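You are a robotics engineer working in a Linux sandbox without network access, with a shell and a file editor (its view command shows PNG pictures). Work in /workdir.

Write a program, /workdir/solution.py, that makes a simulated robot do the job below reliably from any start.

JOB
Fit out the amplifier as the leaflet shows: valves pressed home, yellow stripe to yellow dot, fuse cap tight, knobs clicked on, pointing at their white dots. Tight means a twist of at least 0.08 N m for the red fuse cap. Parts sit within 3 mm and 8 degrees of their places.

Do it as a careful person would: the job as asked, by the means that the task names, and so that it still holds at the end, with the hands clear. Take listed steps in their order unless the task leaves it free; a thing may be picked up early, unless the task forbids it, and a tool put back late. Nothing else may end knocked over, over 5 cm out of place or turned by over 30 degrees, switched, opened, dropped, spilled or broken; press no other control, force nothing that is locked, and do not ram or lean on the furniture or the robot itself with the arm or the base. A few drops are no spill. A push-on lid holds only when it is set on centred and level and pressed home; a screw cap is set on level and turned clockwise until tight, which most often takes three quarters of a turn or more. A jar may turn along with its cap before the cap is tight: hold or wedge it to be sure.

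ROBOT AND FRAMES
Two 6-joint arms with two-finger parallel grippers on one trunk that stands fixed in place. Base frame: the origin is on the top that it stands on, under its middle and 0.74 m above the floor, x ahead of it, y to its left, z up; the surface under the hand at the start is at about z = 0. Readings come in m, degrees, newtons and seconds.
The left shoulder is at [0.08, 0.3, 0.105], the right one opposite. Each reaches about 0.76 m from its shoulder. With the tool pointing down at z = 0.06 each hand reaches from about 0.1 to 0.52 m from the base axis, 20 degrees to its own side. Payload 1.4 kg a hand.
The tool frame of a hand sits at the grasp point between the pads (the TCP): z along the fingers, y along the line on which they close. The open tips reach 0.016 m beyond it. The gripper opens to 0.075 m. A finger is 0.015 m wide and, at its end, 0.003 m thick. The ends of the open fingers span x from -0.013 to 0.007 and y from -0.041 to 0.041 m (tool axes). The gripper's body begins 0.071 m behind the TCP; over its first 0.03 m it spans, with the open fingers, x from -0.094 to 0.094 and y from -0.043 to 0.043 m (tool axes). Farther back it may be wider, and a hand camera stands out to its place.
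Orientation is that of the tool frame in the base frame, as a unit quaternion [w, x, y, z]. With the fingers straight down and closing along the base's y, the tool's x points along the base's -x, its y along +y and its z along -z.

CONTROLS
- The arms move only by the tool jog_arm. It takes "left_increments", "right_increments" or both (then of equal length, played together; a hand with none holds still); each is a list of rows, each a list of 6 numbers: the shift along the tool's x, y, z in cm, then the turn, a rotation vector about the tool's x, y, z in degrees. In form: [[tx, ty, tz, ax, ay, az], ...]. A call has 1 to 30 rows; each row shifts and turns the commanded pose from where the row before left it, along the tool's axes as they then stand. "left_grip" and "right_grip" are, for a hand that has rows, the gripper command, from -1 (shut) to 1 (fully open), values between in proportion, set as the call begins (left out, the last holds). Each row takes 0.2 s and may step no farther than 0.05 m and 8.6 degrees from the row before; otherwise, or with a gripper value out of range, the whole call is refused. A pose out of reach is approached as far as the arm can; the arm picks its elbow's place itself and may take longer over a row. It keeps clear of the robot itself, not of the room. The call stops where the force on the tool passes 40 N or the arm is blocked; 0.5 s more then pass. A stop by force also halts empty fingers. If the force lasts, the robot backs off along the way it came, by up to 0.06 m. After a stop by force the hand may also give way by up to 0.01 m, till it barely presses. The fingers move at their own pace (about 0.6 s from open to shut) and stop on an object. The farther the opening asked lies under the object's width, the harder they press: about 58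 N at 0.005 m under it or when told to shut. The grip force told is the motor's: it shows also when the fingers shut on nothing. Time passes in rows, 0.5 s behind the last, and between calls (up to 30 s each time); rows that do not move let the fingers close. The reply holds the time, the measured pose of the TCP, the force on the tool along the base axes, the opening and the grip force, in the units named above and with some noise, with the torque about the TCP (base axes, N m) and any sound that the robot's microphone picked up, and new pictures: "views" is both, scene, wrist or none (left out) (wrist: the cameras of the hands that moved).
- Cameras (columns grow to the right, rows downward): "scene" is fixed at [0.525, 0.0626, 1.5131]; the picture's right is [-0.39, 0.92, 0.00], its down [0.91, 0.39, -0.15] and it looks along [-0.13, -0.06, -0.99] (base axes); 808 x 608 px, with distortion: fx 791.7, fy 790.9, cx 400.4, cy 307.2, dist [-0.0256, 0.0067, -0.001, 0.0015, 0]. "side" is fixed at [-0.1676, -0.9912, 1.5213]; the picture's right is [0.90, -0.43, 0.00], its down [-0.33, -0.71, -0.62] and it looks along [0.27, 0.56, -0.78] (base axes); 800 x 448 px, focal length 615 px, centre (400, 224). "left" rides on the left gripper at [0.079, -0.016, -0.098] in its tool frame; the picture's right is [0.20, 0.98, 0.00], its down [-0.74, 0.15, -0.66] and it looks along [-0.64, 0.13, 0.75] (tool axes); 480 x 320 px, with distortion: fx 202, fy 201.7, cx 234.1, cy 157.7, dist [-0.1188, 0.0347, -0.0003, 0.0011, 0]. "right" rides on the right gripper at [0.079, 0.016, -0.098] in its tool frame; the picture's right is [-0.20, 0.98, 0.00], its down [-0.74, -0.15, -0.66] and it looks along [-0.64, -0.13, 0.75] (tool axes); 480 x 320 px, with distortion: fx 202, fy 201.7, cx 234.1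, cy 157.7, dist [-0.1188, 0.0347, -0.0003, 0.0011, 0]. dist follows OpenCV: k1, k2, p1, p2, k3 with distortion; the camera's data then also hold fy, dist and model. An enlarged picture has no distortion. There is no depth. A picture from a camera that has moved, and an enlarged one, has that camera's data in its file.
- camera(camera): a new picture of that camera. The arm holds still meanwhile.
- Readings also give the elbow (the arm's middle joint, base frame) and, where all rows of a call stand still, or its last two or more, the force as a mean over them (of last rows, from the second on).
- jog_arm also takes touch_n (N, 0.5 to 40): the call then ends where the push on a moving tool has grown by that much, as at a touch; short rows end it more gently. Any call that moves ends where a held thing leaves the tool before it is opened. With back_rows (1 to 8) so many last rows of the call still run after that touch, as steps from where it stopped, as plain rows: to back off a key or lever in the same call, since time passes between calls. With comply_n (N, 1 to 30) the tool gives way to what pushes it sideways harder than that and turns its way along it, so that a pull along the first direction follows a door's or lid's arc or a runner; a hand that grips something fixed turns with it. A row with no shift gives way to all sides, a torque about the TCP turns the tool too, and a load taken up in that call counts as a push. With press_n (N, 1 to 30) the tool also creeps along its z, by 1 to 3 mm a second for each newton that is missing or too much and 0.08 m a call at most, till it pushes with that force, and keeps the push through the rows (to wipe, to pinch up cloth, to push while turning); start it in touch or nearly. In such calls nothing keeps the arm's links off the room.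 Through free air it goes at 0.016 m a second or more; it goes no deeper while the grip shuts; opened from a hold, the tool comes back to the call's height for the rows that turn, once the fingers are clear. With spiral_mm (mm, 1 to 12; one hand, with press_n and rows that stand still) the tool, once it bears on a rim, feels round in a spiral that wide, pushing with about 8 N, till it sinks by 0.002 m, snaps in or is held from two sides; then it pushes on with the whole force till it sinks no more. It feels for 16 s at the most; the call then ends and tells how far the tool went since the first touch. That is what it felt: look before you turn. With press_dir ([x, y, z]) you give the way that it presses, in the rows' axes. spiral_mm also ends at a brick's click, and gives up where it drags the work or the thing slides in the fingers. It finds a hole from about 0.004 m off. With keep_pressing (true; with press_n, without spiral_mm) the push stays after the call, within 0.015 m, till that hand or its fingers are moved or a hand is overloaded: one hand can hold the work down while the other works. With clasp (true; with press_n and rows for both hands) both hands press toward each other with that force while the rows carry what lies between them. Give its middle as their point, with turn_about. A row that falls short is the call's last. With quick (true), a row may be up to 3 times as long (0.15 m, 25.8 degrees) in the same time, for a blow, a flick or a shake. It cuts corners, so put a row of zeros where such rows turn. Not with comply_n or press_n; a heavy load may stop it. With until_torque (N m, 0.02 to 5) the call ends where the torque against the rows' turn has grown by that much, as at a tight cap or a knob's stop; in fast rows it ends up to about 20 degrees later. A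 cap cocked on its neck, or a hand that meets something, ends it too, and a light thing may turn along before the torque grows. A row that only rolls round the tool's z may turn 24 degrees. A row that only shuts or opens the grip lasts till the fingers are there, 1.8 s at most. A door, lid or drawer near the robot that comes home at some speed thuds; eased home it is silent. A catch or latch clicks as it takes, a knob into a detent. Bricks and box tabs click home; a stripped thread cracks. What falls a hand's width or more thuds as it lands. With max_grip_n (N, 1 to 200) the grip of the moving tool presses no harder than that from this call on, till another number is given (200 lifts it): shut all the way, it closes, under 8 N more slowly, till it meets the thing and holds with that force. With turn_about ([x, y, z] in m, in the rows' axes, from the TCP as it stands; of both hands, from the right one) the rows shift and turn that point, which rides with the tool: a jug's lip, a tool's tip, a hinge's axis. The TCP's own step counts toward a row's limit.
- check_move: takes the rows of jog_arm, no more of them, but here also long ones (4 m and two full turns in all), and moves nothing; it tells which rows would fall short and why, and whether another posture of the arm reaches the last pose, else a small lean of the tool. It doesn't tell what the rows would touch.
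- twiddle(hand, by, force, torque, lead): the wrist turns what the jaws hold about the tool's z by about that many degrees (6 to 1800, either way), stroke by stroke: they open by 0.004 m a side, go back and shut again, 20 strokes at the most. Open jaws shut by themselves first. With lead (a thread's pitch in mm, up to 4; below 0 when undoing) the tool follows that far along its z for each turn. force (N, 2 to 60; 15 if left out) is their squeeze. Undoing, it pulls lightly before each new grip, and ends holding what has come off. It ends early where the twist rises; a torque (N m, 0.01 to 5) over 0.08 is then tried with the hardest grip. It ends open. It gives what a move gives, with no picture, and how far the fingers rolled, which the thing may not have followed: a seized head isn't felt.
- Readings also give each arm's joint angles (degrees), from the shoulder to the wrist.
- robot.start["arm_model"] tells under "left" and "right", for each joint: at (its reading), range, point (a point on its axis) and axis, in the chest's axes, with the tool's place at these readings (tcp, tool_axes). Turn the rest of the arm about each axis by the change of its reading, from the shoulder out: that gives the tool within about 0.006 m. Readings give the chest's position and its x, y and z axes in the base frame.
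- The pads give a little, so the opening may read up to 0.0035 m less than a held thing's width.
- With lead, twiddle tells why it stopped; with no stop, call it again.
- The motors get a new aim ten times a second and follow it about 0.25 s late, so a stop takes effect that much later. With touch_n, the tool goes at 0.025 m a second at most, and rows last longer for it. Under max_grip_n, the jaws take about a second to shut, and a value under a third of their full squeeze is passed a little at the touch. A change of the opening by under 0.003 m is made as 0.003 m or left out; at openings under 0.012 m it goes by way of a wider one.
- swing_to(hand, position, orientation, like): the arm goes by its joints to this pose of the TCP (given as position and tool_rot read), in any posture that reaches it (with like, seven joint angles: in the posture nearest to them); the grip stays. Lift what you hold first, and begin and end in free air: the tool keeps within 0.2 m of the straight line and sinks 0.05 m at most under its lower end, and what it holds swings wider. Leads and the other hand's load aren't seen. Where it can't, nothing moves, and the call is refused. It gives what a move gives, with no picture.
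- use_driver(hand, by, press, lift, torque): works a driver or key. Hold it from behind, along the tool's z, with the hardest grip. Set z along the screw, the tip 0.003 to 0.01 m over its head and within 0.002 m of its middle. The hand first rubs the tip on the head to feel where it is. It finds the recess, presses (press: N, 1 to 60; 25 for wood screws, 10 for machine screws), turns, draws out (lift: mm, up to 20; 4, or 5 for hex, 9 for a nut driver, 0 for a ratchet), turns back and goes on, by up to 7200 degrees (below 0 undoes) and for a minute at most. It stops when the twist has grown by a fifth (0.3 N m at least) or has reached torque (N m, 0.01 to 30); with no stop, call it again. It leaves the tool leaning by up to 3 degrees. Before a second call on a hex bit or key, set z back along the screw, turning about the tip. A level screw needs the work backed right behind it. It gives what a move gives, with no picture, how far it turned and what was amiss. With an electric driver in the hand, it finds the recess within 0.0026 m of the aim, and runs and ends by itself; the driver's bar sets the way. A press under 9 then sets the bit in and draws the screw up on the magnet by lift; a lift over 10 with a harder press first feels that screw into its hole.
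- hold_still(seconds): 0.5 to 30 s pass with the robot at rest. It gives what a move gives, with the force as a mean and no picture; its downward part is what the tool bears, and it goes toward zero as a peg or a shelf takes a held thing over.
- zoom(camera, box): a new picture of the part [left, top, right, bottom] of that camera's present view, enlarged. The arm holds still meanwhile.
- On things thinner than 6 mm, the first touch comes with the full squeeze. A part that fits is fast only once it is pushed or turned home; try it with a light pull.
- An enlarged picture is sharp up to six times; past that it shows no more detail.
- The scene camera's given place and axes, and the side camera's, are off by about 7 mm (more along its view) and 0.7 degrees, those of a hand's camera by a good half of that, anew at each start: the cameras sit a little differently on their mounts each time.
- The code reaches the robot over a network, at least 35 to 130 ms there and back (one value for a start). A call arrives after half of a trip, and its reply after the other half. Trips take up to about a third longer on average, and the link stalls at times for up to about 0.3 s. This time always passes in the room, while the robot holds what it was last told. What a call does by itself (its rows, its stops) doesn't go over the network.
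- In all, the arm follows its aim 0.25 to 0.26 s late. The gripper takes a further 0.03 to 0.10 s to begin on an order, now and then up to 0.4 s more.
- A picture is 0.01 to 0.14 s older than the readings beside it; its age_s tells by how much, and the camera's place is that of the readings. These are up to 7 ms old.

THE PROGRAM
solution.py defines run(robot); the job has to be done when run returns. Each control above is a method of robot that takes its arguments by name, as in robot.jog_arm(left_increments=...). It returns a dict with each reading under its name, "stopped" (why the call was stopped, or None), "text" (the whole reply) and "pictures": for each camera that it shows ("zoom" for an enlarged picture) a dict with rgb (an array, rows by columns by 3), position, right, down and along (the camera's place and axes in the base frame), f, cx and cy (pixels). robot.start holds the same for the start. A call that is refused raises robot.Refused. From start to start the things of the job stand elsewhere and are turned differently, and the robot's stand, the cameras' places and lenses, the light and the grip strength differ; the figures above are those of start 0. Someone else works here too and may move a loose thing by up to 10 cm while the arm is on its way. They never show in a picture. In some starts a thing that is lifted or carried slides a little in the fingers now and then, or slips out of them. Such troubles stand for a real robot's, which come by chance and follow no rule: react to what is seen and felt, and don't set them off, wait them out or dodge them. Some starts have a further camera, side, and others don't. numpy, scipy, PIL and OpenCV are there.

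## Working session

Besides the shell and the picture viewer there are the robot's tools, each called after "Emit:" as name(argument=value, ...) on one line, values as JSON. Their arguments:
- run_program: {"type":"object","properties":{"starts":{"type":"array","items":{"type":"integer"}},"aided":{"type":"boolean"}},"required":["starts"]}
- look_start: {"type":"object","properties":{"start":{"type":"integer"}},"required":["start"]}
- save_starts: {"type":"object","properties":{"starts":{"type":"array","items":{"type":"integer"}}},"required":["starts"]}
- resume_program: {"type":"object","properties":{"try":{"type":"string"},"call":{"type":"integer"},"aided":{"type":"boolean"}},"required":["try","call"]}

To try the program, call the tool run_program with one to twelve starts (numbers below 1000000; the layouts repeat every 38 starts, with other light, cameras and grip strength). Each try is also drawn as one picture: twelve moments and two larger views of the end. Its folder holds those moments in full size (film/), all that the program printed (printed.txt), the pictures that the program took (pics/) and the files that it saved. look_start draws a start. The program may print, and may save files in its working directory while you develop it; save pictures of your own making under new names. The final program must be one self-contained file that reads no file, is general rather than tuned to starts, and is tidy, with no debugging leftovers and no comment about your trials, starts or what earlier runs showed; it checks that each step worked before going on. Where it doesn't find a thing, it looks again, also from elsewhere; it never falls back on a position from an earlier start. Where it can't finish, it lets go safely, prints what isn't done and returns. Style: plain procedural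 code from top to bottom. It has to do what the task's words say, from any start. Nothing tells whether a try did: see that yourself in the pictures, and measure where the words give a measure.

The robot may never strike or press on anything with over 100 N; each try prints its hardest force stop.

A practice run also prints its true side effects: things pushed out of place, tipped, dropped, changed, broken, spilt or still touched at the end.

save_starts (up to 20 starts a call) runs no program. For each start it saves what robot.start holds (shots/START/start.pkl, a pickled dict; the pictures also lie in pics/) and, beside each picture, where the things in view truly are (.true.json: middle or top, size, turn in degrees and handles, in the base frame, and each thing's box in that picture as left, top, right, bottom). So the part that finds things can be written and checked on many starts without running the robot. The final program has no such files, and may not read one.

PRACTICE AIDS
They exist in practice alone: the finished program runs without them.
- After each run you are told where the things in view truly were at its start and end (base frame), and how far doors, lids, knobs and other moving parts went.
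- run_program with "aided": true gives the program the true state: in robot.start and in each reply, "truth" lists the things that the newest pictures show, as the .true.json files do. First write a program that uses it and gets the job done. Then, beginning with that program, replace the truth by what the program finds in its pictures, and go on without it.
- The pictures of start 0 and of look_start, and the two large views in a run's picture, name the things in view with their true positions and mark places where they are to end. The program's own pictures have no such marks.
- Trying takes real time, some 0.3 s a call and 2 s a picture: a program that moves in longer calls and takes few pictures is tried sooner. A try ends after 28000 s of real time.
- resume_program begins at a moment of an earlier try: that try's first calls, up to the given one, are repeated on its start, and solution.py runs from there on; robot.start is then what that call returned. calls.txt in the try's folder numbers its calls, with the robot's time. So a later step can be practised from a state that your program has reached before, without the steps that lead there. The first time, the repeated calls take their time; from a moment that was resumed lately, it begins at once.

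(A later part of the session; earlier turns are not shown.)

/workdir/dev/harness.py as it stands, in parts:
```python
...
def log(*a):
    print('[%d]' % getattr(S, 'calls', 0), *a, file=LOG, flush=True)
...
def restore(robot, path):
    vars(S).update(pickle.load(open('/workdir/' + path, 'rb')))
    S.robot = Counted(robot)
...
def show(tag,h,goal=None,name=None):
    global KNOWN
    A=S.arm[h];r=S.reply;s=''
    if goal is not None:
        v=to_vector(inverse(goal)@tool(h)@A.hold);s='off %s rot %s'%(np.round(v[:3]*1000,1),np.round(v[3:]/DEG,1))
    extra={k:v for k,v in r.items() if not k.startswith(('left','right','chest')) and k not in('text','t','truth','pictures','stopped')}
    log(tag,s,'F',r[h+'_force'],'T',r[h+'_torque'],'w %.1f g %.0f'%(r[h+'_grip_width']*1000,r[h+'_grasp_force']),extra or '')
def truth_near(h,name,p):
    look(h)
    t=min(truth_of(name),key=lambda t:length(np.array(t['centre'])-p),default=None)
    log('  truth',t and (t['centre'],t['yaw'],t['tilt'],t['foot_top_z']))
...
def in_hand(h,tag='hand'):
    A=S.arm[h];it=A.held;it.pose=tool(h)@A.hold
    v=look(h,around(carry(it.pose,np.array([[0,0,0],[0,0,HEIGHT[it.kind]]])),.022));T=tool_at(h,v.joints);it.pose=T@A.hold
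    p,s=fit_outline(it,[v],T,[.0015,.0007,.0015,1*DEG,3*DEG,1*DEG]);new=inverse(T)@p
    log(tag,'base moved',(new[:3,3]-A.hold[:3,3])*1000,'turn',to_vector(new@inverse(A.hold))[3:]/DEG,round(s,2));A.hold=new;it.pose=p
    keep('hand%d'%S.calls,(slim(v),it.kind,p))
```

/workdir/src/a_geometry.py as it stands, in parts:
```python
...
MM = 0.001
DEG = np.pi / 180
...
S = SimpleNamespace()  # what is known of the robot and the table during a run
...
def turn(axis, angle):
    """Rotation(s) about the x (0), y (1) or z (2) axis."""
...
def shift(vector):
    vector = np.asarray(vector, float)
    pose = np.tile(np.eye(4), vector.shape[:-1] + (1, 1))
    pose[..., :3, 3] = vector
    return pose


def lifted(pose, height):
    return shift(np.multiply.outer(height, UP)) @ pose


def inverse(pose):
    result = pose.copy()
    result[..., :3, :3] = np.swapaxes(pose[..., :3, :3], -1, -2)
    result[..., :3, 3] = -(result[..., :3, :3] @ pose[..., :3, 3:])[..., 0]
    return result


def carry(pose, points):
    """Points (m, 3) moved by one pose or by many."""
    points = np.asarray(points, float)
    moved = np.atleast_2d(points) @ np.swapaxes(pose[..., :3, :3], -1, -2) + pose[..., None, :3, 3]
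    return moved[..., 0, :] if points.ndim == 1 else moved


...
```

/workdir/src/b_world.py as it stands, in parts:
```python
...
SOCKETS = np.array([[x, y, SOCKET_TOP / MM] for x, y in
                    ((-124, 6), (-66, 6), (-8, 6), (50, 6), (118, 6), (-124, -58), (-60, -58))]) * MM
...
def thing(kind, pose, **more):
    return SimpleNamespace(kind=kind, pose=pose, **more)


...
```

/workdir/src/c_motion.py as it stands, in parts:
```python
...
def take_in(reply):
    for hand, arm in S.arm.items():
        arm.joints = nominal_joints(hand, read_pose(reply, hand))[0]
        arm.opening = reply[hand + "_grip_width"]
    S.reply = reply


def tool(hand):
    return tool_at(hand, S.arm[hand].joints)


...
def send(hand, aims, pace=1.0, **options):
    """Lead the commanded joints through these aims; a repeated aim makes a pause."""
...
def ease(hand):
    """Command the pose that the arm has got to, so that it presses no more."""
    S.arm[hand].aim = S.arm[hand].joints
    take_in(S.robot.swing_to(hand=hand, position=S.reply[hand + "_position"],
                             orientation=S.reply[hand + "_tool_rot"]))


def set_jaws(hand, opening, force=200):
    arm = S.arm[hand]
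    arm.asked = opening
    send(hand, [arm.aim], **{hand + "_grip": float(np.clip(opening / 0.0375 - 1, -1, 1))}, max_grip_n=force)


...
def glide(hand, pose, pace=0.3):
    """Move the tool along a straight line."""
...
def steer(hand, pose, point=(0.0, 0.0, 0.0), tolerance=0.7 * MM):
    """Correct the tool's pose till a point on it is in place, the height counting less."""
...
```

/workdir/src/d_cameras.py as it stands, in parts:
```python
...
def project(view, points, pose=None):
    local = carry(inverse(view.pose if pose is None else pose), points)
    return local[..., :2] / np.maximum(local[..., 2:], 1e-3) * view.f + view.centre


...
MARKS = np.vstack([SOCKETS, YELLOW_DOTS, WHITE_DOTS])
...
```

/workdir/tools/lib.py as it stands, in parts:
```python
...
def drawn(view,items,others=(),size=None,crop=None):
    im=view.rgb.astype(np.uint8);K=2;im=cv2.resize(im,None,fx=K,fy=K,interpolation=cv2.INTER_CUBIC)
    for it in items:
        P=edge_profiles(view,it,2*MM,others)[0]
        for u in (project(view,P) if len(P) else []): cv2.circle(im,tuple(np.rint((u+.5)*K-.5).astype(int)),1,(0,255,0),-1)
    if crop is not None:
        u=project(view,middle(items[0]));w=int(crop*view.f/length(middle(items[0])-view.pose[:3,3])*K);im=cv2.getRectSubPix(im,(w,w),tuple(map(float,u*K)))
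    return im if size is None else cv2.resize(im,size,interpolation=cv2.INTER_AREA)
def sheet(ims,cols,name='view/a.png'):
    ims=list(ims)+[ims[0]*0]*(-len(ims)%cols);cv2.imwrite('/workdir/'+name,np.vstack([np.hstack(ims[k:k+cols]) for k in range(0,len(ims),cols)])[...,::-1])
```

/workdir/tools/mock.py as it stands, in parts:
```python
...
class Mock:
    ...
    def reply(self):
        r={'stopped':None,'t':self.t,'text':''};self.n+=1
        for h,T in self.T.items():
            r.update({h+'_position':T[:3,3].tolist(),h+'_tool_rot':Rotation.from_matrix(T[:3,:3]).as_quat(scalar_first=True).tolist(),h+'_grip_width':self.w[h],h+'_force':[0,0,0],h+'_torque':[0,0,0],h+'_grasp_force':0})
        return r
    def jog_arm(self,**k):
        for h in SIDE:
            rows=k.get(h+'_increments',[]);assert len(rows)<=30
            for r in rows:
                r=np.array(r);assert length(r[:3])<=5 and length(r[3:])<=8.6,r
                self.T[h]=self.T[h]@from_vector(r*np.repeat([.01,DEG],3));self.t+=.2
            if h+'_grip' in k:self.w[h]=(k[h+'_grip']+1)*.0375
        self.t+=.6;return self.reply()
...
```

```bash
cd /workdir; cat dev/harness.py dev/ins1.py dev/cal.py; cat tools/lib.py tools/mock.py tools/dry.py tools/build.sh tools/lay.py
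```

```text
# ======== development harness (not in the final program)
import pickle, time, traceback
np.set_printoptions(precision=2, suppress=True, linewidth=170)
LOG = open('log.txt', 'w')
def log(*a):
    print('[%d]' % getattr(S, 'calls', 0), *a, file=LOG, flush=True)
class Counted:
    def __init__(self, robot):
        self.robot, self.start, self.Refused = robot, robot.start, robot.Refused
    def __getattr__(self, name):
        def call(**k):
            S.calls += 1
            r = getattr(self.robot, name)(**k)
            if 'truth' in r and r['truth']: S.truth = r['truth']
            return r
        return call
def checkpoint(name):
    pickle.dump({k: v for k, v in vars(S).items() if k != 'robot'}, open(f'ck_{name}.pkl', 'wb'))
    log('checkpoint', name, 't', S.reply['t'])
def restore(robot, path):
    vars(S).update(pickle.load(open('/workdir/' + path, 'rb')))
    S.robot = Counted(robot)
def truth_of(name):
    return [t for t in S.truth if name in t['name']]
def keep(name, o):
    pickle.dump(o, open(name + '.pkl', 'wb'))
def slim(v):
    w = SimpleNamespace(**vars(v)); w.rgb = v.rgb.astype(np.uint8); return w
def restore3(robot):
    restore(robot,'runs/013_start3/ck_cal.pkl')
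    for a in S.arm.values():a.errors[2,2]+=.012
    S.scene_pose=lifted(S.scene_pose,.012)
def grip_pose(azimuth, tilt, height, depth=0.0):
    return turn(2, azimuth) @ shift(np.multiply.outer(height, UP)) @ turn(1, np.pi + tilt) @ shift(np.multiply.outer(-depth, UP))
KNOWN=None
def show(tag,h,goal=None,name=None):
    global KNOWN
    A=S.arm[h];r=S.reply;s=''
    if goal is not None:
        v=to_vector(inverse(goal)@tool(h)@A.hold);s='off %s rot %s'%(np.round(v[:3]*1000,1),np.round(v[3:]/DEG,1))
    extra={k:v for k,v in r.items() if not k.startswith(('left','right','chest')) and k not in('text','t','truth','pictures','stopped')}
    log(tag,s,'F',r[h+'_force'],'T',r[h+'_torque'],'w %.1f g %.0f'%(r[h+'_grip_width']*1000,r[h+'_grasp_force']),extra or '')
def truth_near(h,name,p):
    look(h)
    t=min(truth_of(name),key=lambda t:length(np.array(t['centre'])-p),default=None)
    log('  truth',t and (t['centre'],t['yaw'],t['tilt'],t['foot_top_z']))
def best_grip(h,poses,tilts,height,depth=0.,hover=.03):
    a,f=lattice(np.arange(0,360,10)*DEG,np.array(tilts)*DEG).T;G=grip_pose(a,f,height+0*a,depth+0*a)
    room=np.min([np.minimum(joints_for(h,lifted(P,z)@G)[1],(75*DEG-abs(joints_for(h,lifted(P,z)@G)[0][:,4]))) for P in poses for z in(0,hover)],0)
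    c=np.min([clearance(h,joints_for(h,P@G)[0],finger_balls(.045),S.things) for P in poses],0)
    k=(np.minimum(room,10*DEG)-.05*abs(f)-10*(c<.003)).argmax();log('grip',round(a[k]/DEG),round(f[k]/DEG),'room',round(room[k]/DEG,1),'clear',round(c[k]*1000));return G[k]
def fetch(h,item,G,opening,force,up=.04):
    A=S.arm[h];T=item.pose@G;set_jaws(h,opening)
    S.things.append(item);travel(h,joints_for(h,T@shift([0,0,-.05]))[0] if joints_for(h,T@shift([0,0,-.05]))[1]>0 else joints_for(h,lifted(T,.03))[0],.01)
    v=look(h,around(carry(item.pose,np.array([[0,0,0],[0,0,HEIGHT[item.kind]]])),.025))
    p,s=fit_outline(item,[v],shift(middle(item)),[.002,.002,.0005,.5*DEG,.5*DEG,1e-4]);log('refit',(p[:3,3]-item.pose[:3,3])*1000,round(s,2));item.pose=p;T=p@G
    glide(h,T@shift([0,0,-.012]));steer(h,T@shift([0,0,-.012]));glide(h,T);steer(h,T)
    set_jaws(h,0,force);send(h,[A.aim]*3);A.held=item;A.hold=inverse(tool(h))@item.pose;show('gripped',h)
    glide(h,lifted(tool(h),up));show('lifted',h)
def in_hand(h,tag='hand'):
    A=S.arm[h];it=A.held;it.pose=tool(h)@A.hold
    v=look(h,around(carry(it.pose,np.array([[0,0,0],[0,0,HEIGHT[it.kind]]])),.022));T=tool_at(h,v.joints);it.pose=T@A.hold
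    p,s=fit_outline(it,[v],T,[.0015,.0007,.0015,1*DEG,3*DEG,1*DEG]);new=inverse(T)@p
    log(tag,'base moved',(new[:3,3]-A.hold[:3,3])*1000,'turn',to_vector(new@inverse(A.hold))[3:]/DEG,round(s,2));A.hold=new;it.pose=p
    keep('hand%d'%S.calls,(slim(v),it.kind,p))
def run(robot):
    restore3(robot);h='left';A=S.arm[h];C=S.chassis.pose
    S.things+=[thing('short',shift([.2789,.205,.018])),thing('large block',shift([.349,.237,0])@turn(2,-2*DEG)@turn(2,np.pi/2))]
    v=thing('tall',shift([.3494,.2019,.018])@turn(2,178*DEG));goal=C@shift(SOCKETS[3])@turn(2,-np.pi/2)
    G=best_grip(h,[v.pose,goal],[0,10,-10,20,-20,30,-30],.069)
    fetch(h,v,G,.05,25);in_hand(h)
    travel(h,joints_for(h,lifted(goal,.025)@inverse(A.hold))[0],.01);in_hand(h);truth_near(h,'tall',goal[:3,3])
    checkpoint('over')
    def attempt(dx,dy,spin,forces):
        g=goal@shift([dx*MM,dy*MM,0])@turn(2,spin*DEG);tip=carry(A.hold,[0,0,-.013]);at=lambda z:lifted(g,z*MM)@inverse(A.hold)
        log('--- try',dx,dy,spin)
        glide(h,at(17));steer(h,at(17),tip);show('hover',h,goal);bias=A.aim-joints_for(h,at(17))[0]
        for F in forces:
            z=(tool(h)@A.hold)[2,3]/MM-SOCKET_TOP/MM
            send(h,[bearing(h,at(max(z-(6 if F==0 else 1),0)),tip,F)+bias]*2,.1);show('F=%g'%F,h,goal)
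    def out():
        send(h,[A.joints]);glide(h,lifted(tool(h),.066+.02-(tool(h)@A.hold)[2,3]),.1);show('out',h,goal)
    for a in((0,0,0),(0,0,6),(0,0,12),(0,0,20),(2,0,0),(0,3,0),(-4,0,0)):
        attempt(*a,(0,2,4));out()
    in_hand(h)
    attempt(0,0,0,(0,2,4,6,9,12,15,18,22,26,30));truth_near(h,'tall',goal[:3,3])
    send(h,[A.joints]*2);show('eased',h,goal);set_jaws(h,.042);glide(h,tool(h)@shift([0,0,-.03]));truth_near(h,'tall',goal[:3,3])
def run(robot):
    S.calls=0;set_up(Counted(robot));S.truth=robot.start['truth'];S.views=26
    T=truth_of('chassis')[0]
    for h in SIDE: rise(h)
    v=look('scene')
    S.chassis=thing('chassis',shift([*T['centre'][:2],0])@turn(2,T['yaw']*DEG))
    S.things=[S.chassis,thing('leaflet',find_leaflet(v))]
    S.scene_pose=locate_camera(look('scene',corners(S.chassis)),S.chassis.pose,(.01,.7*DEG))[0]
    log('scene',to_vector(inverse(v.pose)@S.scene_pose)*np.repeat([1000,1/DEG],3))
    for h in SIDE:
        t=time.process_time();m=calibrate(h);log(h,len(m),m.round(1),time.process_time()-t);log(S.arm[h].errors*np.array([[1/DEG]*6,[1/DEG]*6,np.repeat([1000,1/DEG],3),np.repeat([1000,1/DEG],3)]))
        travel(h,parked(h))
    checkpoint('cal')
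# offline access to the program's modules
import glob,pickle,sys,os,time
for f in sorted(glob.glob('/workdir/src/[a-y]_*.py')): exec(compile(open(f).read(),f,'exec'))
np.set_printoptions(precision=2,suppress=True,linewidth=170)
def fake(start): set_up(SimpleNamespace(start=start))
def drawn(view,items,others=(),size=None,crop=None):
    im=view.rgb.astype(np.uint8);K=2;im=cv2.resize(im,None,fx=K,fy=K,interpolation=cv2.INTER_CUBIC)
    for it in items:
        P=edge_profiles(view,it,2*MM,others)[0]
        for u in (project(view,P) if len(P) else []): cv2.circle(im,tuple(np.rint((u+.5)*K-.5).astype(int)),1,(0,255,0),-1)
    if crop is not None:
        u=project(view,middle(items[0]));w=int(crop*view.f/length(middle(items[0])-view.pose[:3,3])*K);im=cv2.getRectSubPix(im,(w,w),tuple(map(float,u*K)))
    return im if size is None else cv2.resize(im,size,interpolation=cv2.INTER_AREA)
def sheet(ims,cols,name='view/a.png'):
    ims=list(ims)+[ims[0]*0]*(-len(ims)%cols);cv2.imwrite('/workdir/'+name,np.vstack([np.hstack(ims[k:k+cols]) for k in range(0,len(ims),cols)])[...,::-1])
# kinematic stand-in for the robot: follows rows exactly, returns a stored picture
class Mock:
    class Refused(Exception): pass
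    def __init__(self,start):
        self.start=start;self.T={h:read_pose(start,h) for h in SIDE};self.w={h:.075 for h in SIDE};self.t=0;self.n=0
    def reply(self):
        r={'stopped':None,'t':self.t,'text':''};self.n+=1
        for h,T in self.T.items():
            r.update({h+'_position':T[:3,3].tolist(),h+'_tool_rot':Rotation.from_matrix(T[:3,:3]).as_quat(scalar_first=True).tolist(),h+'_grip_width':self.w[h],h+'_force':[0,0,0],h+'_torque':[0,0,0],h+'_grasp_force':0})
        return r
    def jog_arm(self,**k):
        for h in SIDE:
            rows=k.get(h+'_increments',[]);assert len(rows)<=30
            for r in rows:
                r=np.array(r);assert length(r[:3])<=5 and length(r[3:])<=8.6,r
                self.T[h]=self.T[h]@from_vector(r*np.repeat([.01,DEG],3));self.t+=.2
            if h+'_grip' in k:self.w[h]=(k[h+'_grip']+1)*.0375
        self.t+=.6;return self.reply()
    def swing_to(self,**k):return self.reply()
    def zoom(self,camera,box):
        assert 0<=box[0]<box[2]<=808 and 0<=box[1]<box[3]<=608,box
        P=S.scene_pose if camera=='scene' else self.T[camera]@S.arm[camera].mount
        return {'pictures':{'zoom':dict(rgb=np.random.randint(0,255,(320,480,3),np.uint8),f=300,cx=240,cy=160,position=P[:3,3],right=P[:3,0],down=P[:3,1],along=P[:3,2])}}
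# dry run of a dev script on the kinematic mock:  dry.py script checkpoint layout
import sys
exec(open('/workdir/tools/lib.py').read());exec(open('/workdir/tools/mock.py').read())
os.makedirs('/tmp/dry',exist_ok=True);os.chdir('/tmp/dry')
exec(open('/workdir/dev/harness.py').read());exec(compile(open(f'/workdir/dev/{sys.argv[1]}.py').read(),sys.argv[1],'exec'))
ck=pickle.load(open('/workdir/'+sys.argv[2],'rb'));m=Mock(ck['reply']);t0=time.time()
S0=fit_outline;fit_outline=lambda it,*a:(it.pose,1.)
run(m);print('robot time',round(m.t),'calls',m.n,'cpu',round(time.time()-t0));print(open('log.txt').read()[-1500:])
#!/bin/sh
# build.sh [dev script]: concatenate the modules (plus harness and a dev main) into solution.py
cd /workdir
cat src/[a-y]_*.py > solution.py
[ -n "$1" ] && cat dev/harness.py dev/$1.py >> solution.py
python3 -m py_compile solution.py && wc -l solution.py
import json,glob,pickle,sys
import numpy as np, cv2
def things(i):
    th={}
    for f in glob.glob(f'/workdir/shots/{i}/pics/*.true.json'):
        for t in json.load(open(f))['things']:
            th[(t['name'],tuple(t['centre']))]=t
    return list(th.values())
if __name__=='__main__':
  tiles=[]
  for i in range(38):
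    S=330
    im=np.full((300,480,3),255,np.uint8)
    P=lambda x,y:(int(240-y*S),int(260-x*S))
    for sy in(.3,-.3):
        cv2.circle(im,P(.06,sy),10,(0,0,0),-1);cv2.circle(im,P(.06,sy),int(.5*S),(200,200,200),1)
    cv2.circle(im,P(0,0),8,(0,0,0),1)
    n=0
    for t in things(i):
        c=t['centre'];a=np.radians(t['yaw']);s=t['size'];nm=t['name']
        u=np.array([np.cos(a),np.sin(a)]);v=np.array([-u[1],u[0]])
        if 'chassis' in nm or 'block' in nm:
            pts=[np.array(c[:2])+u*s[0]/2*p+v*s[1]/2*q for p,q in((1,1),(1,-1),(-1,-1),(-1,1))]
            cv2.polylines(im,[np.array([P(*p) for p in pts])],True,(0,120,0) if 'chas' in nm else (0,120,200),1)
            if 'chas' in nm:
                cv2.line(im,P(*pts[0]),P(*pts[3]),(0,0,0),5)
        else:
            n+=1
            col={'tall':(0,0,0),'fat ':(0,100,180),'shor':(0,0,255),'scre':(150,150,150),'crea':(0,200,200),'red ':(255,0,255),'cart':(255,0,0)}.get(nm[:4],(0,255,0))
            if t['tilt']>30:
                cv2.line(im,P(*(np.array(c[:2])+v*s[2]/2)),P(*(np.array(c[:2])-v*s[2]/2)),col,4)
            else: cv2.circle(im,P(*c[:2]),max(2,int(s[0]/2*S)),col,-1)
    cv2.putText(im,f'{i} n={n}',(5,20),0,.6,(0,0,0),2);cv2.rectangle(im,(0,0),(479,299),(0,0,0),1)
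    tiles.append(im)
  tiles+=[tiles[0]*0]*2
  for k in(0,20):
    cv2.imwrite(f'view/lay{k}.png',np.vstack([np.hstack(tiles[k+r*4:k+r*4+4]) for r in range(5)]))
```

```bash
cd /workdir; tools/build.sh ins1
```

```text
1069 solution.py
```

Emit:
resume_program(try="runs/013_start3", call=112, aided=true)

```text
start 3: the program ran to its end; ended at 258 s after 97 calls; force stops 0; side effects: none; picture: runs/016_start3/film.png
truly, at the start (base frame, m): amplifier chassis middle [0.29, 0.023, 0.052], turned 6.0 degrees; screening can middle [0.351, -0.24, 0.04], turned -87.0 degrees; screening can middle [0.175, -0.302, 0.04], turned 28.0 degrees; cartridge fuse middle [0.421, -0.327, 0.02], turned -99.0 degrees; tall valve middle [0.212, 0.362, 0.015], turned -125.0 degrees; tall valve middle [0.347, 0.204, 0.057], turned -92.0 degrees; tall valve middle [0.349, 0.367, 0.015], turned -73.0 degrees; tall valve middle [0.493, 0.374, 0.015], turned -76.0 degrees; fat valve middle [0.588, 0.23, 0.023], turned -3.0 degrees; short valve middle [0.278, 0.207, 0.041], turned -92.0 degrees; short valve middle [0.393, -0.159, 0.016], turned -180.0 degrees; red fuse cap middle [0.357, -0.323, 0.013], turned -102.0 degrees; cream knob middle [0.294, -0.247, 0.009], turned -74.0 degrees; cream knob middle [0.168, -0.187, 0.009], turned 169.0 degrees; cream knob middle [0.229, -0.236, 0.009], turned -81.0 degrees; small valve block middle [0.426, -0.295, 0.009], turned -99.0 degrees
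truly, at the end (base frame, m): amplifier chassis middle [0.29, 0.023, 0.052], turned 6.0 degrees; screening can middle [0.351, -0.24, 0.04], turned -87.0 degrees; screening can middle [0.175, -0.302, 0.04], turned 28.0 degrees; cartridge fuse middle [0.421, -0.327, 0.02], turned -99.0 degrees; tall valve middle [0.212, 0.362, 0.015], turned -125.0 degrees; tall valve middle [0.422, 0.003, 0.068], turned 88.0 degrees; tall valve middle [0.349, 0.367, 0.015], turned -73.0 degrees; tall valve middle [0.493, 0.374, 0.015], turned -76.0 degrees; fat valve middle [0.588, 0.23, 0.023], turned -3.0 degrees; short valve middle [0.278, 0.207, 0.041], turned -92.0 degrees; short valve middle [0.393, -0.159, 0.016], turned -180.0 degrees; red fuse cap middle [0.357, -0.323, 0.013], turned -102.0 degrees; cream knob middle [0.294, -0.247, 0.009], turned -74.0 degrees; cream knob middle [0.168, -0.187, 0.009], turned 169.0 degrees; cream knob middle [0.229, -0.236, 0.009], turned -81.0 degrees; large valve block middle [0.349, 0.237, 0.009], turned -92.0 degrees
```

```bash
cd /workdir; cat runs/016_start3/log.txt
```

```text
[112] grip 70 -20 room 11.9 clear 24
[115] refit [-1.27 -1.68 -0.1 ] 0.81
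[121] gripped  F [-0.3, 0.1, 0.0] T [0.01, 0.02, -0.02] w 27.5 g 23 
[122] lifted  F [0.3, 0.1, -0.8] T [-0.03, -0.03, 0.01] w 27.5 g 23 
[123] hand base moved [-1.51  0.94 -0.1 ] turn [-0.21 -1.14  0.08] 0.83
[125] hand base moved [ 0.02  0.26 -0.23] turn [-0.02 -0.16  0.01] 0.85
[126]   truth ([0.34, 0.038, 0.129], 5.0, 2, [0.077, 0.182])
[126] checkpoint over t 172.7
[126] --- try 0 0 0
[128] hover off [ 0.3 -0.5 16.4] rot [-0.   0.2 -0. ] F [-0.1, 0.6, -0.4] T [0.0, 0.01, -0.01] w 27.5 g 23 
[129] F=0 off [ 2.1  0.6 13.1] rot [ 0.2 -0.2 -0.1] F [0.5, -1.0, 2.1] T [0.02, 0.03, 0.04] w 27.5 g 23 
[130] F=2 off [ 2.4  0.  12.9] rot [ 0.1 -0.2  0.1] F [0.5, -0.3, 2.1] T [0.01, -0.01, 0.03] w 27.5 g 23 
[131] F=4 off [ 2.3  0.2 12.6] rot [ 0.2 -0.2  0.1] F [-0.1, 0.2, 4.6] T [0.0, 0.01, -0.02] w 27.5 g 22 
[133] out off [ 2.  -0.  16.7] rot [ 0.1 -0.2  0.3] F [0.2, -0.1, -1.5] T [0.01, 0.0, -0.02] w 27.5 g 23 
[133] --- try 0 0 6
[134] hover off [-0.1 -0.3 17.5] rot [-0.1 -0.1  5.6] F [-0.4, 0.1, -0.4] T [0.03, 0.03, -0.03] w 27.5 g 22 
[135] F=0 off [-0.7 -0.9 13.3] rot [-0.3 -0.1  5.6] F [0.5, -0.9, 1.2] T [-0.05, 0.02, 0.01] w 27.5 g 23 
[136] F=2 off [-1.2 -0.4 13. ] rot [-0.2  0.3  5.9] F [-0.5, -1.5, 0.9] T [0.0, 0.01, -0.02] w 27.5 g 23 
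[137] F=4 off [-0.9 -1.3 12.8] rot [-0.2  0.3  5.8] F [0.8, -0.5, 3.9] T [0.02, 0.03, 0.0] w 27.5 g 22 
[139] out off [-0.3 -0.5 18.8] rot [-0.2  0.2  5.9] F [-0.1, 0.0, -0.1] T [0.0, 0.0, 0.0] w 27.5 g 23 
[139] --- try 0 0 12
[146] hover off [ 1.1  0.2 20.9] rot [ 0.  -0.5 12.2] F [-0.4, 0.8, -0.6] T [-0.04, -0.01, 0.01] w 27.5 g 23 
[147] F=0 off [ 1.6  0.3 20. ] rot [ 0.  -0.5 12.2] F [0.6, -0.6, 0.2] T [-0.02, 0.03, -0.01] w 27.5 g 23 
[148] F=2 off [-1.6 -3.  16.7] rot [-0.9  0.7 12.4] F [-0.4, 0.1, -0.9] T [-0.02, -0.04, 0.01] w 27.5 g 23 
[149] F=4 off [-2.3 -3.7 13.3] rot [-1.   0.8 12.3] F [-0.9, -0.4, 2.6] T [0.03, 0.02, 0.03] w 27.5 g 23 
[151] out off [-3.  -3.9 17.1] rot [-1.1  0.9 12.3] F [-0.4, 0.5, -0.7] T [-0.04, 0.02, 0.03] w 27.5 g 23 
[151] --- try 0 0 20
[154] hover off [-0.4  0.4 17. ] rot [-0.1  0.1 20. ] F [1.1, -1.0, 0.0] T [0.01, 0.0, 0.07] w 27.5 g 23 
[155] F=0 off [ 0.4  2.  12.2] rot [ 0.1 -0.1 20. ] F [0.1, 0.0, -0.5] T [-0.02, 0.0, 0.06] w 27.4 g 22 
[156] F=2 off [ 0.4  1.3 10.9] rot [ 0.1 -0.1 20. ] F [0.9, -0.6, 2.7] T [0.0, 0.0, 0.01] w 27.4 g 22 
[157] F=4 off [0.1 1.3 9.2] rot [-0.1 -0.1 19.9] F [-0.1, -1.0, 3.1] T [-0.04, 0.01, 0.01] w 27.4 g 22 
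[159] out off [ 0.4  1.2 19.4] rot [-0.1 -0.1 19.9] F [-1.0, -0.6, -0.2] T [-0.01, 0.02, 0.03] w 27.4 g 23 
[159] --- try 2 0 0
[165] hover off [ 2.1  0.1 17.5] rot [-0.  -0.2  0. ] F [1.4, -1.2, 0.1] T [-0.02, 0.0, 0.03] w 27.4 g 22 
[166] F=0 off [ 1.  -0.2 12.6] rot [-0.   0.2 -0. ] F [0.1, -0.1, 0.6] T [0.02, 0.03, 0.01] w 27.4 g 22 
[167] F=2 off [ 1.3 -0.3 11.6] rot [ 0.1 -0.1 -0.1] F [-0.4, 0.2, 1.0] T [0.01, -0.03, -0.03] w 27.4 g 23 
[168] F=4 off [ 1.3 -0.9 10.7] rot [-0.2  0.  -0.1] F [0.0, 0.9, 2.8] T [0.03, -0.01, 0.0] w 27.4 g 23 
[170] out off [ 1.2 -0.7 17.6] rot [-0.   0.2 -0. ] F [-0.3, 0.7, 0.2] T [0.01, 0.01, -0.04] w 27.4 g 23 
[170] --- try 0 3 0
[177] hover off [ 0.6  3.6 17.3] rot [-0.  -0.1  0.4] F [-0.1, -0.5, -1.9] T [0.01, 0.0, -0.03] w 27.4 g 22 
[178] F=0 off [ 0.3  3.4 13.4] rot [ 0.1 -0.1  0.4] F [0.9, -0.4, 2.0] T [-0.02, 0.04, -0.02] w 27.4 g 23 
[179] F=2 off [ 0.3  3.  13. ] rot [ 0.1 -0.1  0.4] F [-0.7, 0.4, 0.7] T [0.02, -0.01, 0.02] w 27.4 g 22 
[180] F=4 off [-0.2  3.3 12.8] rot [ 0.1 -0.1  0.4] F [-0.4, -0.6, 4.3] T [0.04, -0.02, 0.01] w 27.4 g 22 
[182] out off [-0.7  3.4 16.8] rot [ 0.1 -0.1  0.3] F [-0.7, 0.1, -0.5] T [0.02, -0.02, 0.0] w 27.4 g 22 
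[182] --- try -4 0 0
[184] hover off [-3.9  0.2 16.7] rot [-0.1  0.1 -0. ] F [0.9, 0.4, -1.1] T [0.05, -0.03, -0.01] w 27.4 g 23 
[185] F=0 off [-4.2  0.2 13.5] rot [ 0.1 -0.1  0. ] F [0.1, -1.2, 2.2] T [0.01, -0.01, 0.03] w 27.4 g 22 
[186] F=2 off [-4.1 -0.3 13.2] rot [ 0.1 -0.1  0. ] F [0.0, -0.5, 0.4] T [0.04, -0.02, -0.03] w 27.4 g 23 
[187] F=4 off [-4.2 -0.8 12.7] rot [0.  0.  0.1] F [-0.8, 0.4, 3.5] T [0.02, -0.01, 0.02] w 27.4 g 23 
[189] out off [-4.9 -1.4 17.9] rot [0.  0.  0.2] F [-0.9, 0.7, -0.3] T [0.01, 0.0, 0.04] w 27.4 g 22 
[190] hand base moved [-1.76  0.67  0.71] turn [-0.5  -1.62  0.16] 0.85
[190] --- try 0 0 0
[193] hover off [ 0.   0.1 17.2] rot [-0.1  0.2  0.2] F [-0.8, 1.1, -0.6] T [-0.01, 0.0, -0.02] w 27.4 g 22 
[194] F=0 off [ 0.5 -0.1 12.8] rot [-0.1  0.2  0.1] F [0.1, -0.9, 1.4] T [0.01, 0.01, -0.03] w 27.4 g 22 
[195] F=2 off [ 0.1 -0.1 12.5] rot [-0.2 -0.1  0.1] F [-0.1, -0.2, 1.9] T [-0.01, 0.01, -0.04] w 27.4 g 22 
[196] F=4 off [ 0.9 -0.8 12.1] rot [-0.4  0.   0. ] F [-0.3, 0.8, 3.4] T [0.01, 0.0, 0.02] w 27.4 g 22 
[197] F=6 off [-0.1 -0.4 12. ] rot [-0.4 -0.1  0.2] F [-1.8, 0.5, 4.5] T [-0.03, -0.03, -0.02] w 27.4 g 23 
[198] F=9 off [ 0.6 -1.2 11.5] rot [-0.4  0.   0. ] F [0.5, 0.0, 10.5] T [-0.03, 0.04, 0.03] w 27.4 g 23 
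[199] F=12 off [ 0.3 -1.2 11. ] rot [-0.4  0.   0. ] F [-0.9, 0.5, 10.0] T [0.0, 0.03, -0.05] w 27.4 g 22 
[200] F=15 off [ 0.3 -1.5 10.6] rot [-0.3 -0.1  0.1] F [0.4, 0.0, 15.0] T [0.01, 0.05, -0.03] w 27.4 g 22 
[201] F=18 off [ 0.2 -1.7 10.2] rot [-0.5  0.  -0.1] F [0.0, 0.2, 16.9] T [0.01, 0.07, 0.01] w 27.4 g 22 
[202] F=22 off [ 0.  -2.8  9.3] rot [-0.4 -0.1 -0.1] F [-0.5, 0.4, 21.8] T [0.02, 0.1, -0.01] w 27.4 g 23 
[203] F=26 off [-0.9 -4.   6.7] rot [-1.   0.4 -0.1] F [0.1, 0.8, 24.1] T [0.01, 0.08, -0.04] w 27.4 g 22 
[204] F=30 off [-2.1 -4.5  3.2] rot [-1.3  0.6  0.1] F [-0.1, -0.4, 28.2] T [0.03, 0.09, 0.0] w 27.4 g 22 
[205]   truth ([0.338, 0.036, 0.118], 7.0, 2, [0.065, 0.17])
[206] eased off [ 0.6 -0.9 12.1] rot [-0.1 -0.7  0.2] F [-1.4, 1.4, 3.0] T [0.01, 0.03, 0.0] w 27.4 g 22 
[209]   truth ([0.422, 0.003, 0.068], 88.0, 90, [0.05, 0.086])
```

View /workdir/runs/016_start3/film.png

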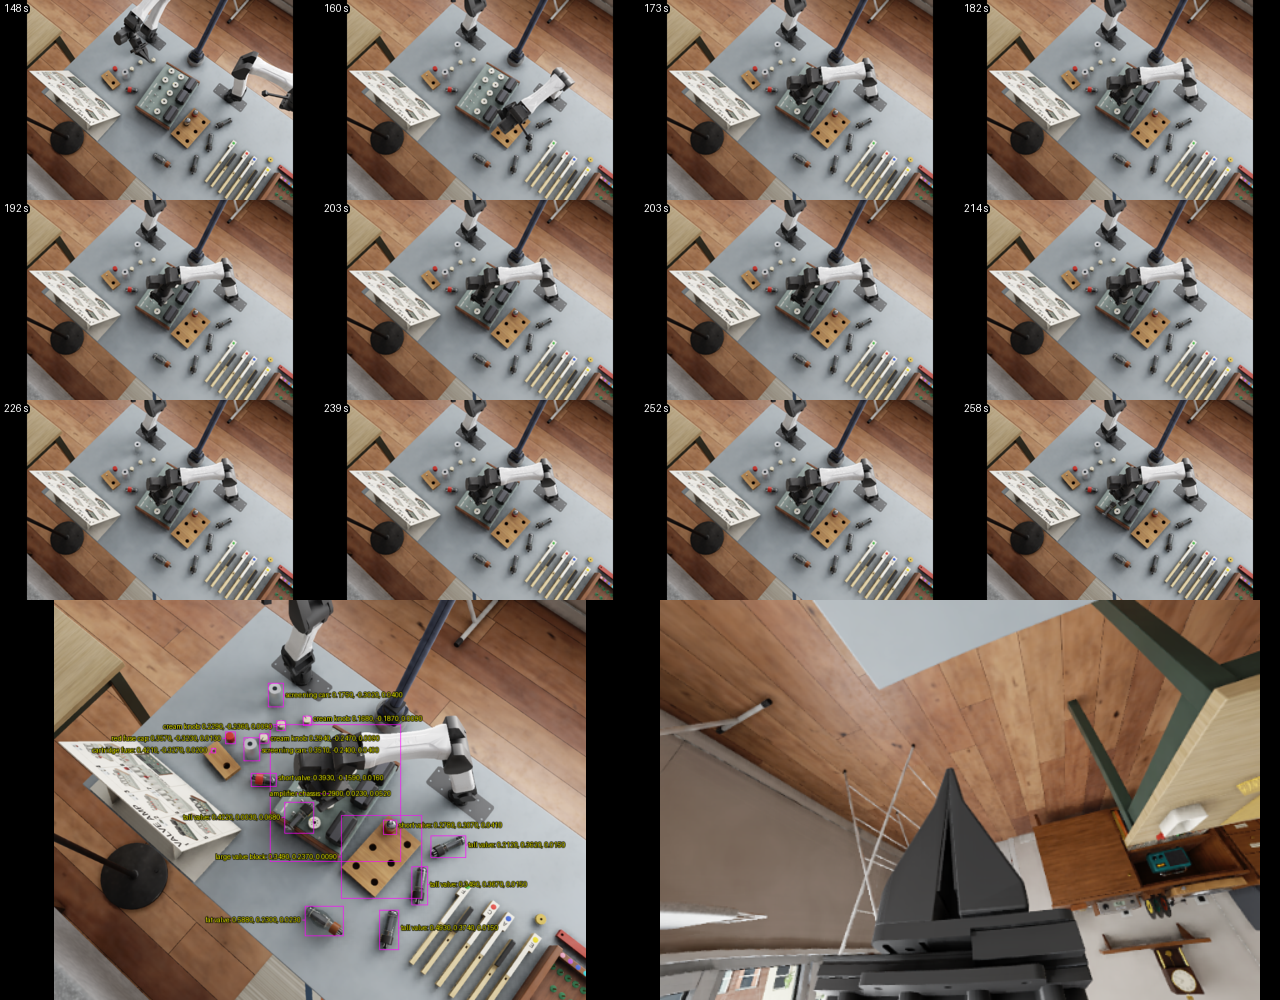

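```bash
cd /workdir; ls runs/016_start3 runs/016_start3/pics | head -50; cat > /tmp/a.py <<'E'
exec(open('/workdir/tools/lib.py').read())
ck=pickle.load(open('runs/016_start3/ck_over.pkl','rb'));vars(S).update(ck)
ims=[]
for n in (123,125,190):
    v,k,p=pickle.load(open(f'runs/016_start3/hand{n}.pkl','rb'));v.rgb=v.rgb.astype(np.float32)
    im=drawn(v,[thing(k,p)])
    for m in carry(S.chassis.pose,MARKS): cv2.circle(im,tuple(np.rint((project(v,m)+.5)*2-.5).astype(int)),2,(255,0,0),-1)
    ims.append(im)
sheet(ims,2)
E
python3 /tmp/a.py
```

```text
runs/016_start3:
calls.txt
ck_over.pkl
film
film.png
hand123.pkl
hand125.pkl
hand190.pkl
log.txt
pics
printed.txt
solution.py

runs/016_start3/pics:
140_zoom.json
140_zoom.png
148_zoom.json
148_zoom.png
151_zoom.json
151_zoom.png
152_zoom.json
152_zoom.png
221_zoom.json
221_zoom.png
238_zoom.json
238_zoom.png
242_zoom.json
242_zoom.png
```

View /workdir/view/a.png

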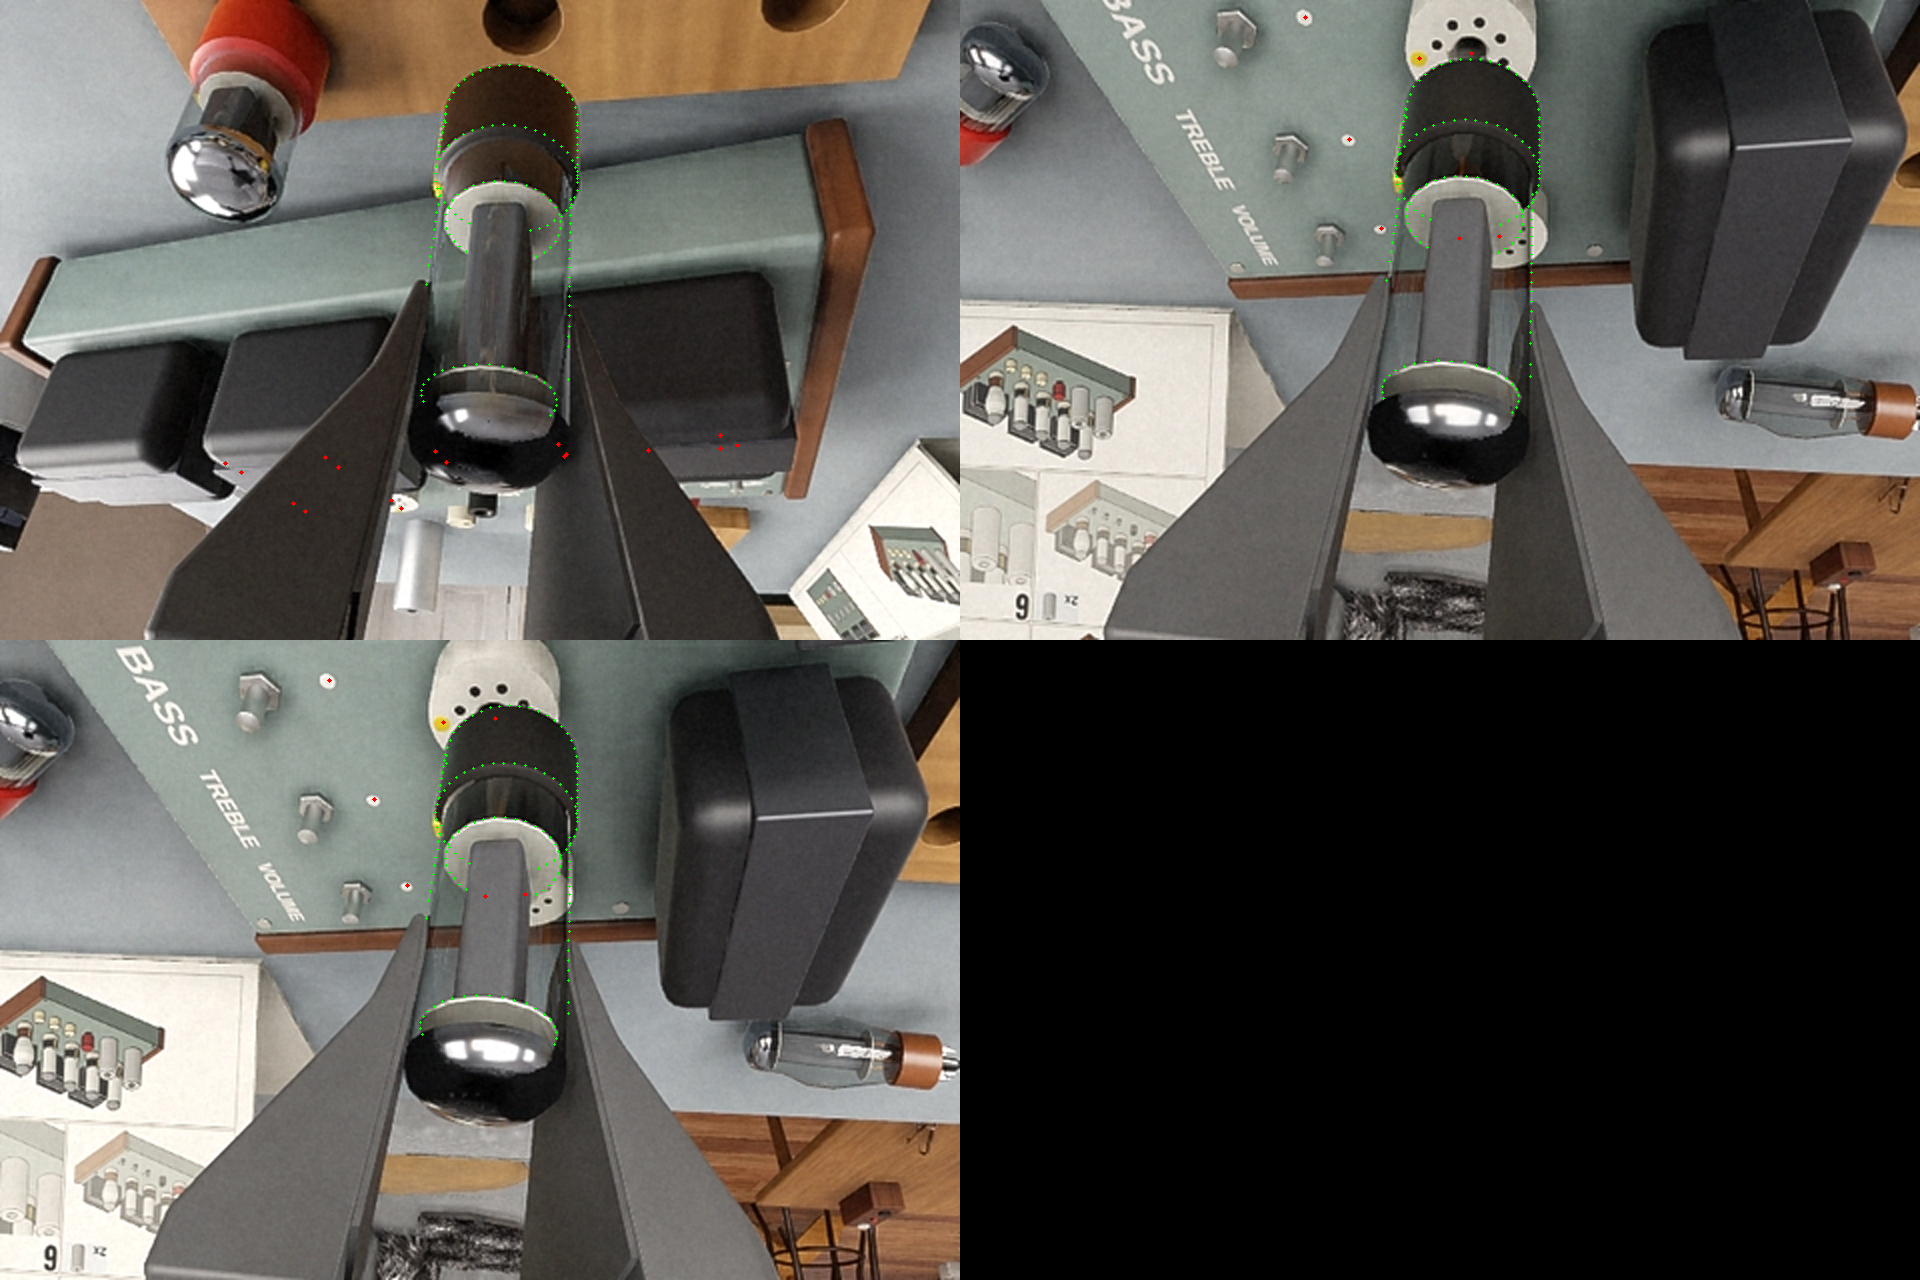

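```bash
cd /workdir; sed -n 120,130p runs/016_start3/calls.txt | cut -c1-150; cat > dev/ins2.py <<'E'
def run(robot):
    restore(robot,'runs/016_start3/ck_over.pkl');h='left';A=S.arm[h];C=S.chassis.pose
    goal=C@shift(SOCKETS[3])@turn(2,-np.pi/2)
    set_jaws(h,0,200);send(h,[A.aim]*3);show('hard',h,goal);in_hand(h)
    def attempt(dx,dy,spin,F,w=4):
        g=goal@shift([dx*MM,dy*MM,0])@turn(2,spin*DEG);tip=carry(A.hold,[0,0,-.013]);at=lambda z:lifted(g,z*MM)@inverse(A.hold)
        log('--- try',dx,dy,spin,F)
        glide(h,at(17));steer(h,at(17),tip);show('hover',h,goal);t=S.reply['t']
        take_in(S.robot.jog_arm(left_increments=[[0]*6]*2,press_n=F,spiral_mm=w,press_dir=(-tool(h)[2,:3]).tolist()))
        show('spiral %.1fs'%(S.reply['t']-t),h,goal);log(S.reply['stopped'],'|',[l for l in S.reply['text'].split('\n') if not l.startswith(('left','right','chest','t:'))])
        truth_near(h,'tall',goal[:3,3])
    def out():
        ease(h);show('eased',h,goal);glide(h,lifted(tool(h),.066+.022-(tool(h)@A.hold)[2,3]),.1);show('out',h,goal)
    for a in((0,0,0,4),(3,0,10,4),(0,-3,20,4),(0,0,-10,4)):
        attempt(*a);out();in_hand(h)
    attempt(0,0,0,28)
    ease(h);show('eased',h,goal);in_hand(h);set_jaws(h,.042);glide(h,tool(h)@shift([0,0,-.03]));truth_near(h,'tall',goal[:3,3])
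E
python3 tools/dry.py ins2 runs/016_start3/ck_over.pkl | tail -3; tools/build.sh ins2
```

```text
120 165.6 s jog_arm
121 166.8 s jog_arm
122 168.2 s jog_arm
123 168.2 s zoom
124 172.7 s jog_arm
125 172.7 s zoom
126 172.8 s zoom
127 173.6 s jog_arm
128 174.3 s jog_arm
129 175.5 s jog_arm
130 176.7 s jog_arm
[158] hand base moved [ 0. -0.  0.] turn [0. 0. 0.] 1.0
[161]   truth ([0.34, 0.038, 0.129], 5.0, 2, [0.077, 0.182])

1064 solution.py
```

Emit:
resume_program(try="runs/016_start3", call=126, aided=true)

```text
start 3: the program ran to its end; ended at 283 s after 49 calls; force stops 0; side effects: none; picture: runs/017_start3/film.png
truly, at the start (base frame, m): amplifier chassis middle [0.29, 0.023, 0.052], turned 6.0 degrees; screening can middle [0.351, -0.24, 0.04], turned -87.0 degrees; screening can middle [0.175, -0.302, 0.04], turned 28.0 degrees; cartridge fuse middle [0.421, -0.327, 0.02], turned -99.0 degrees; tall valve middle [0.212, 0.362, 0.015], turned -125.0 degrees; tall valve middle [0.347, 0.204, 0.057], turned -92.0 degrees; tall valve middle [0.349, 0.367, 0.015], turned -73.0 degrees; tall valve middle [0.493, 0.374, 0.015], turned -76.0 degrees; fat valve middle [0.588, 0.23, 0.023], turned -3.0 degrees; short valve middle [0.278, 0.207, 0.041], turned -92.0 degrees; short valve middle [0.393, -0.159, 0.016], turned -180.0 degrees; red fuse cap middle [0.357, -0.323, 0.013], turned -102.0 degrees; cream knob middle [0.294, -0.247, 0.009], turned -74.0 degrees; cream knob middle [0.168, -0.187, 0.009], turned 169.0 degrees; cream knob middle [0.229, -0.236, 0.009], turned -81.0 degrees; small valve block middle [0.426, -0.295, 0.009], turned -99.0 degrees
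truly, at the end (base frame, m): amplifier chassis middle [0.29, 0.023, 0.052], turned 6.0 degrees; screening can middle [0.351, -0.24, 0.04], turned -87.0 degrees; screening can middle [0.175, -0.302, 0.04], turned 28.0 degrees; cartridge fuse middle [0.421, -0.327, 0.02], turned -99.0 degrees; tall valve middle [0.212, 0.362, 0.015], turned -125.0 degrees; tall valve middle [0.338, 0.037, 0.109], turned 8.0 degrees; tall valve middle [0.349, 0.367, 0.015], turned -73.0 degrees; tall valve middle [0.493, 0.374, 0.015], turned -76.0 degrees; fat valve middle [0.588, 0.23, 0.023], turned -3.0 degrees; short valve middle [0.278, 0.207, 0.041], turned -92.0 degrees; short valve middle [0.393, -0.159, 0.016], turned -180.0 degrees; red fuse cap middle [0.357, -0.323, 0.013], turned -102.0 degrees; cream knob middle [0.294, -0.247, 0.009], turned -74.0 degrees; cream knob middle [0.168, -0.187, 0.009], turned 169.0 degrees; cream knob middle [0.229, -0.236, 0.009], turned -81.0 degrees; large valve block middle [0.349, 0.237, 0.009], turned -92.0 degrees
```

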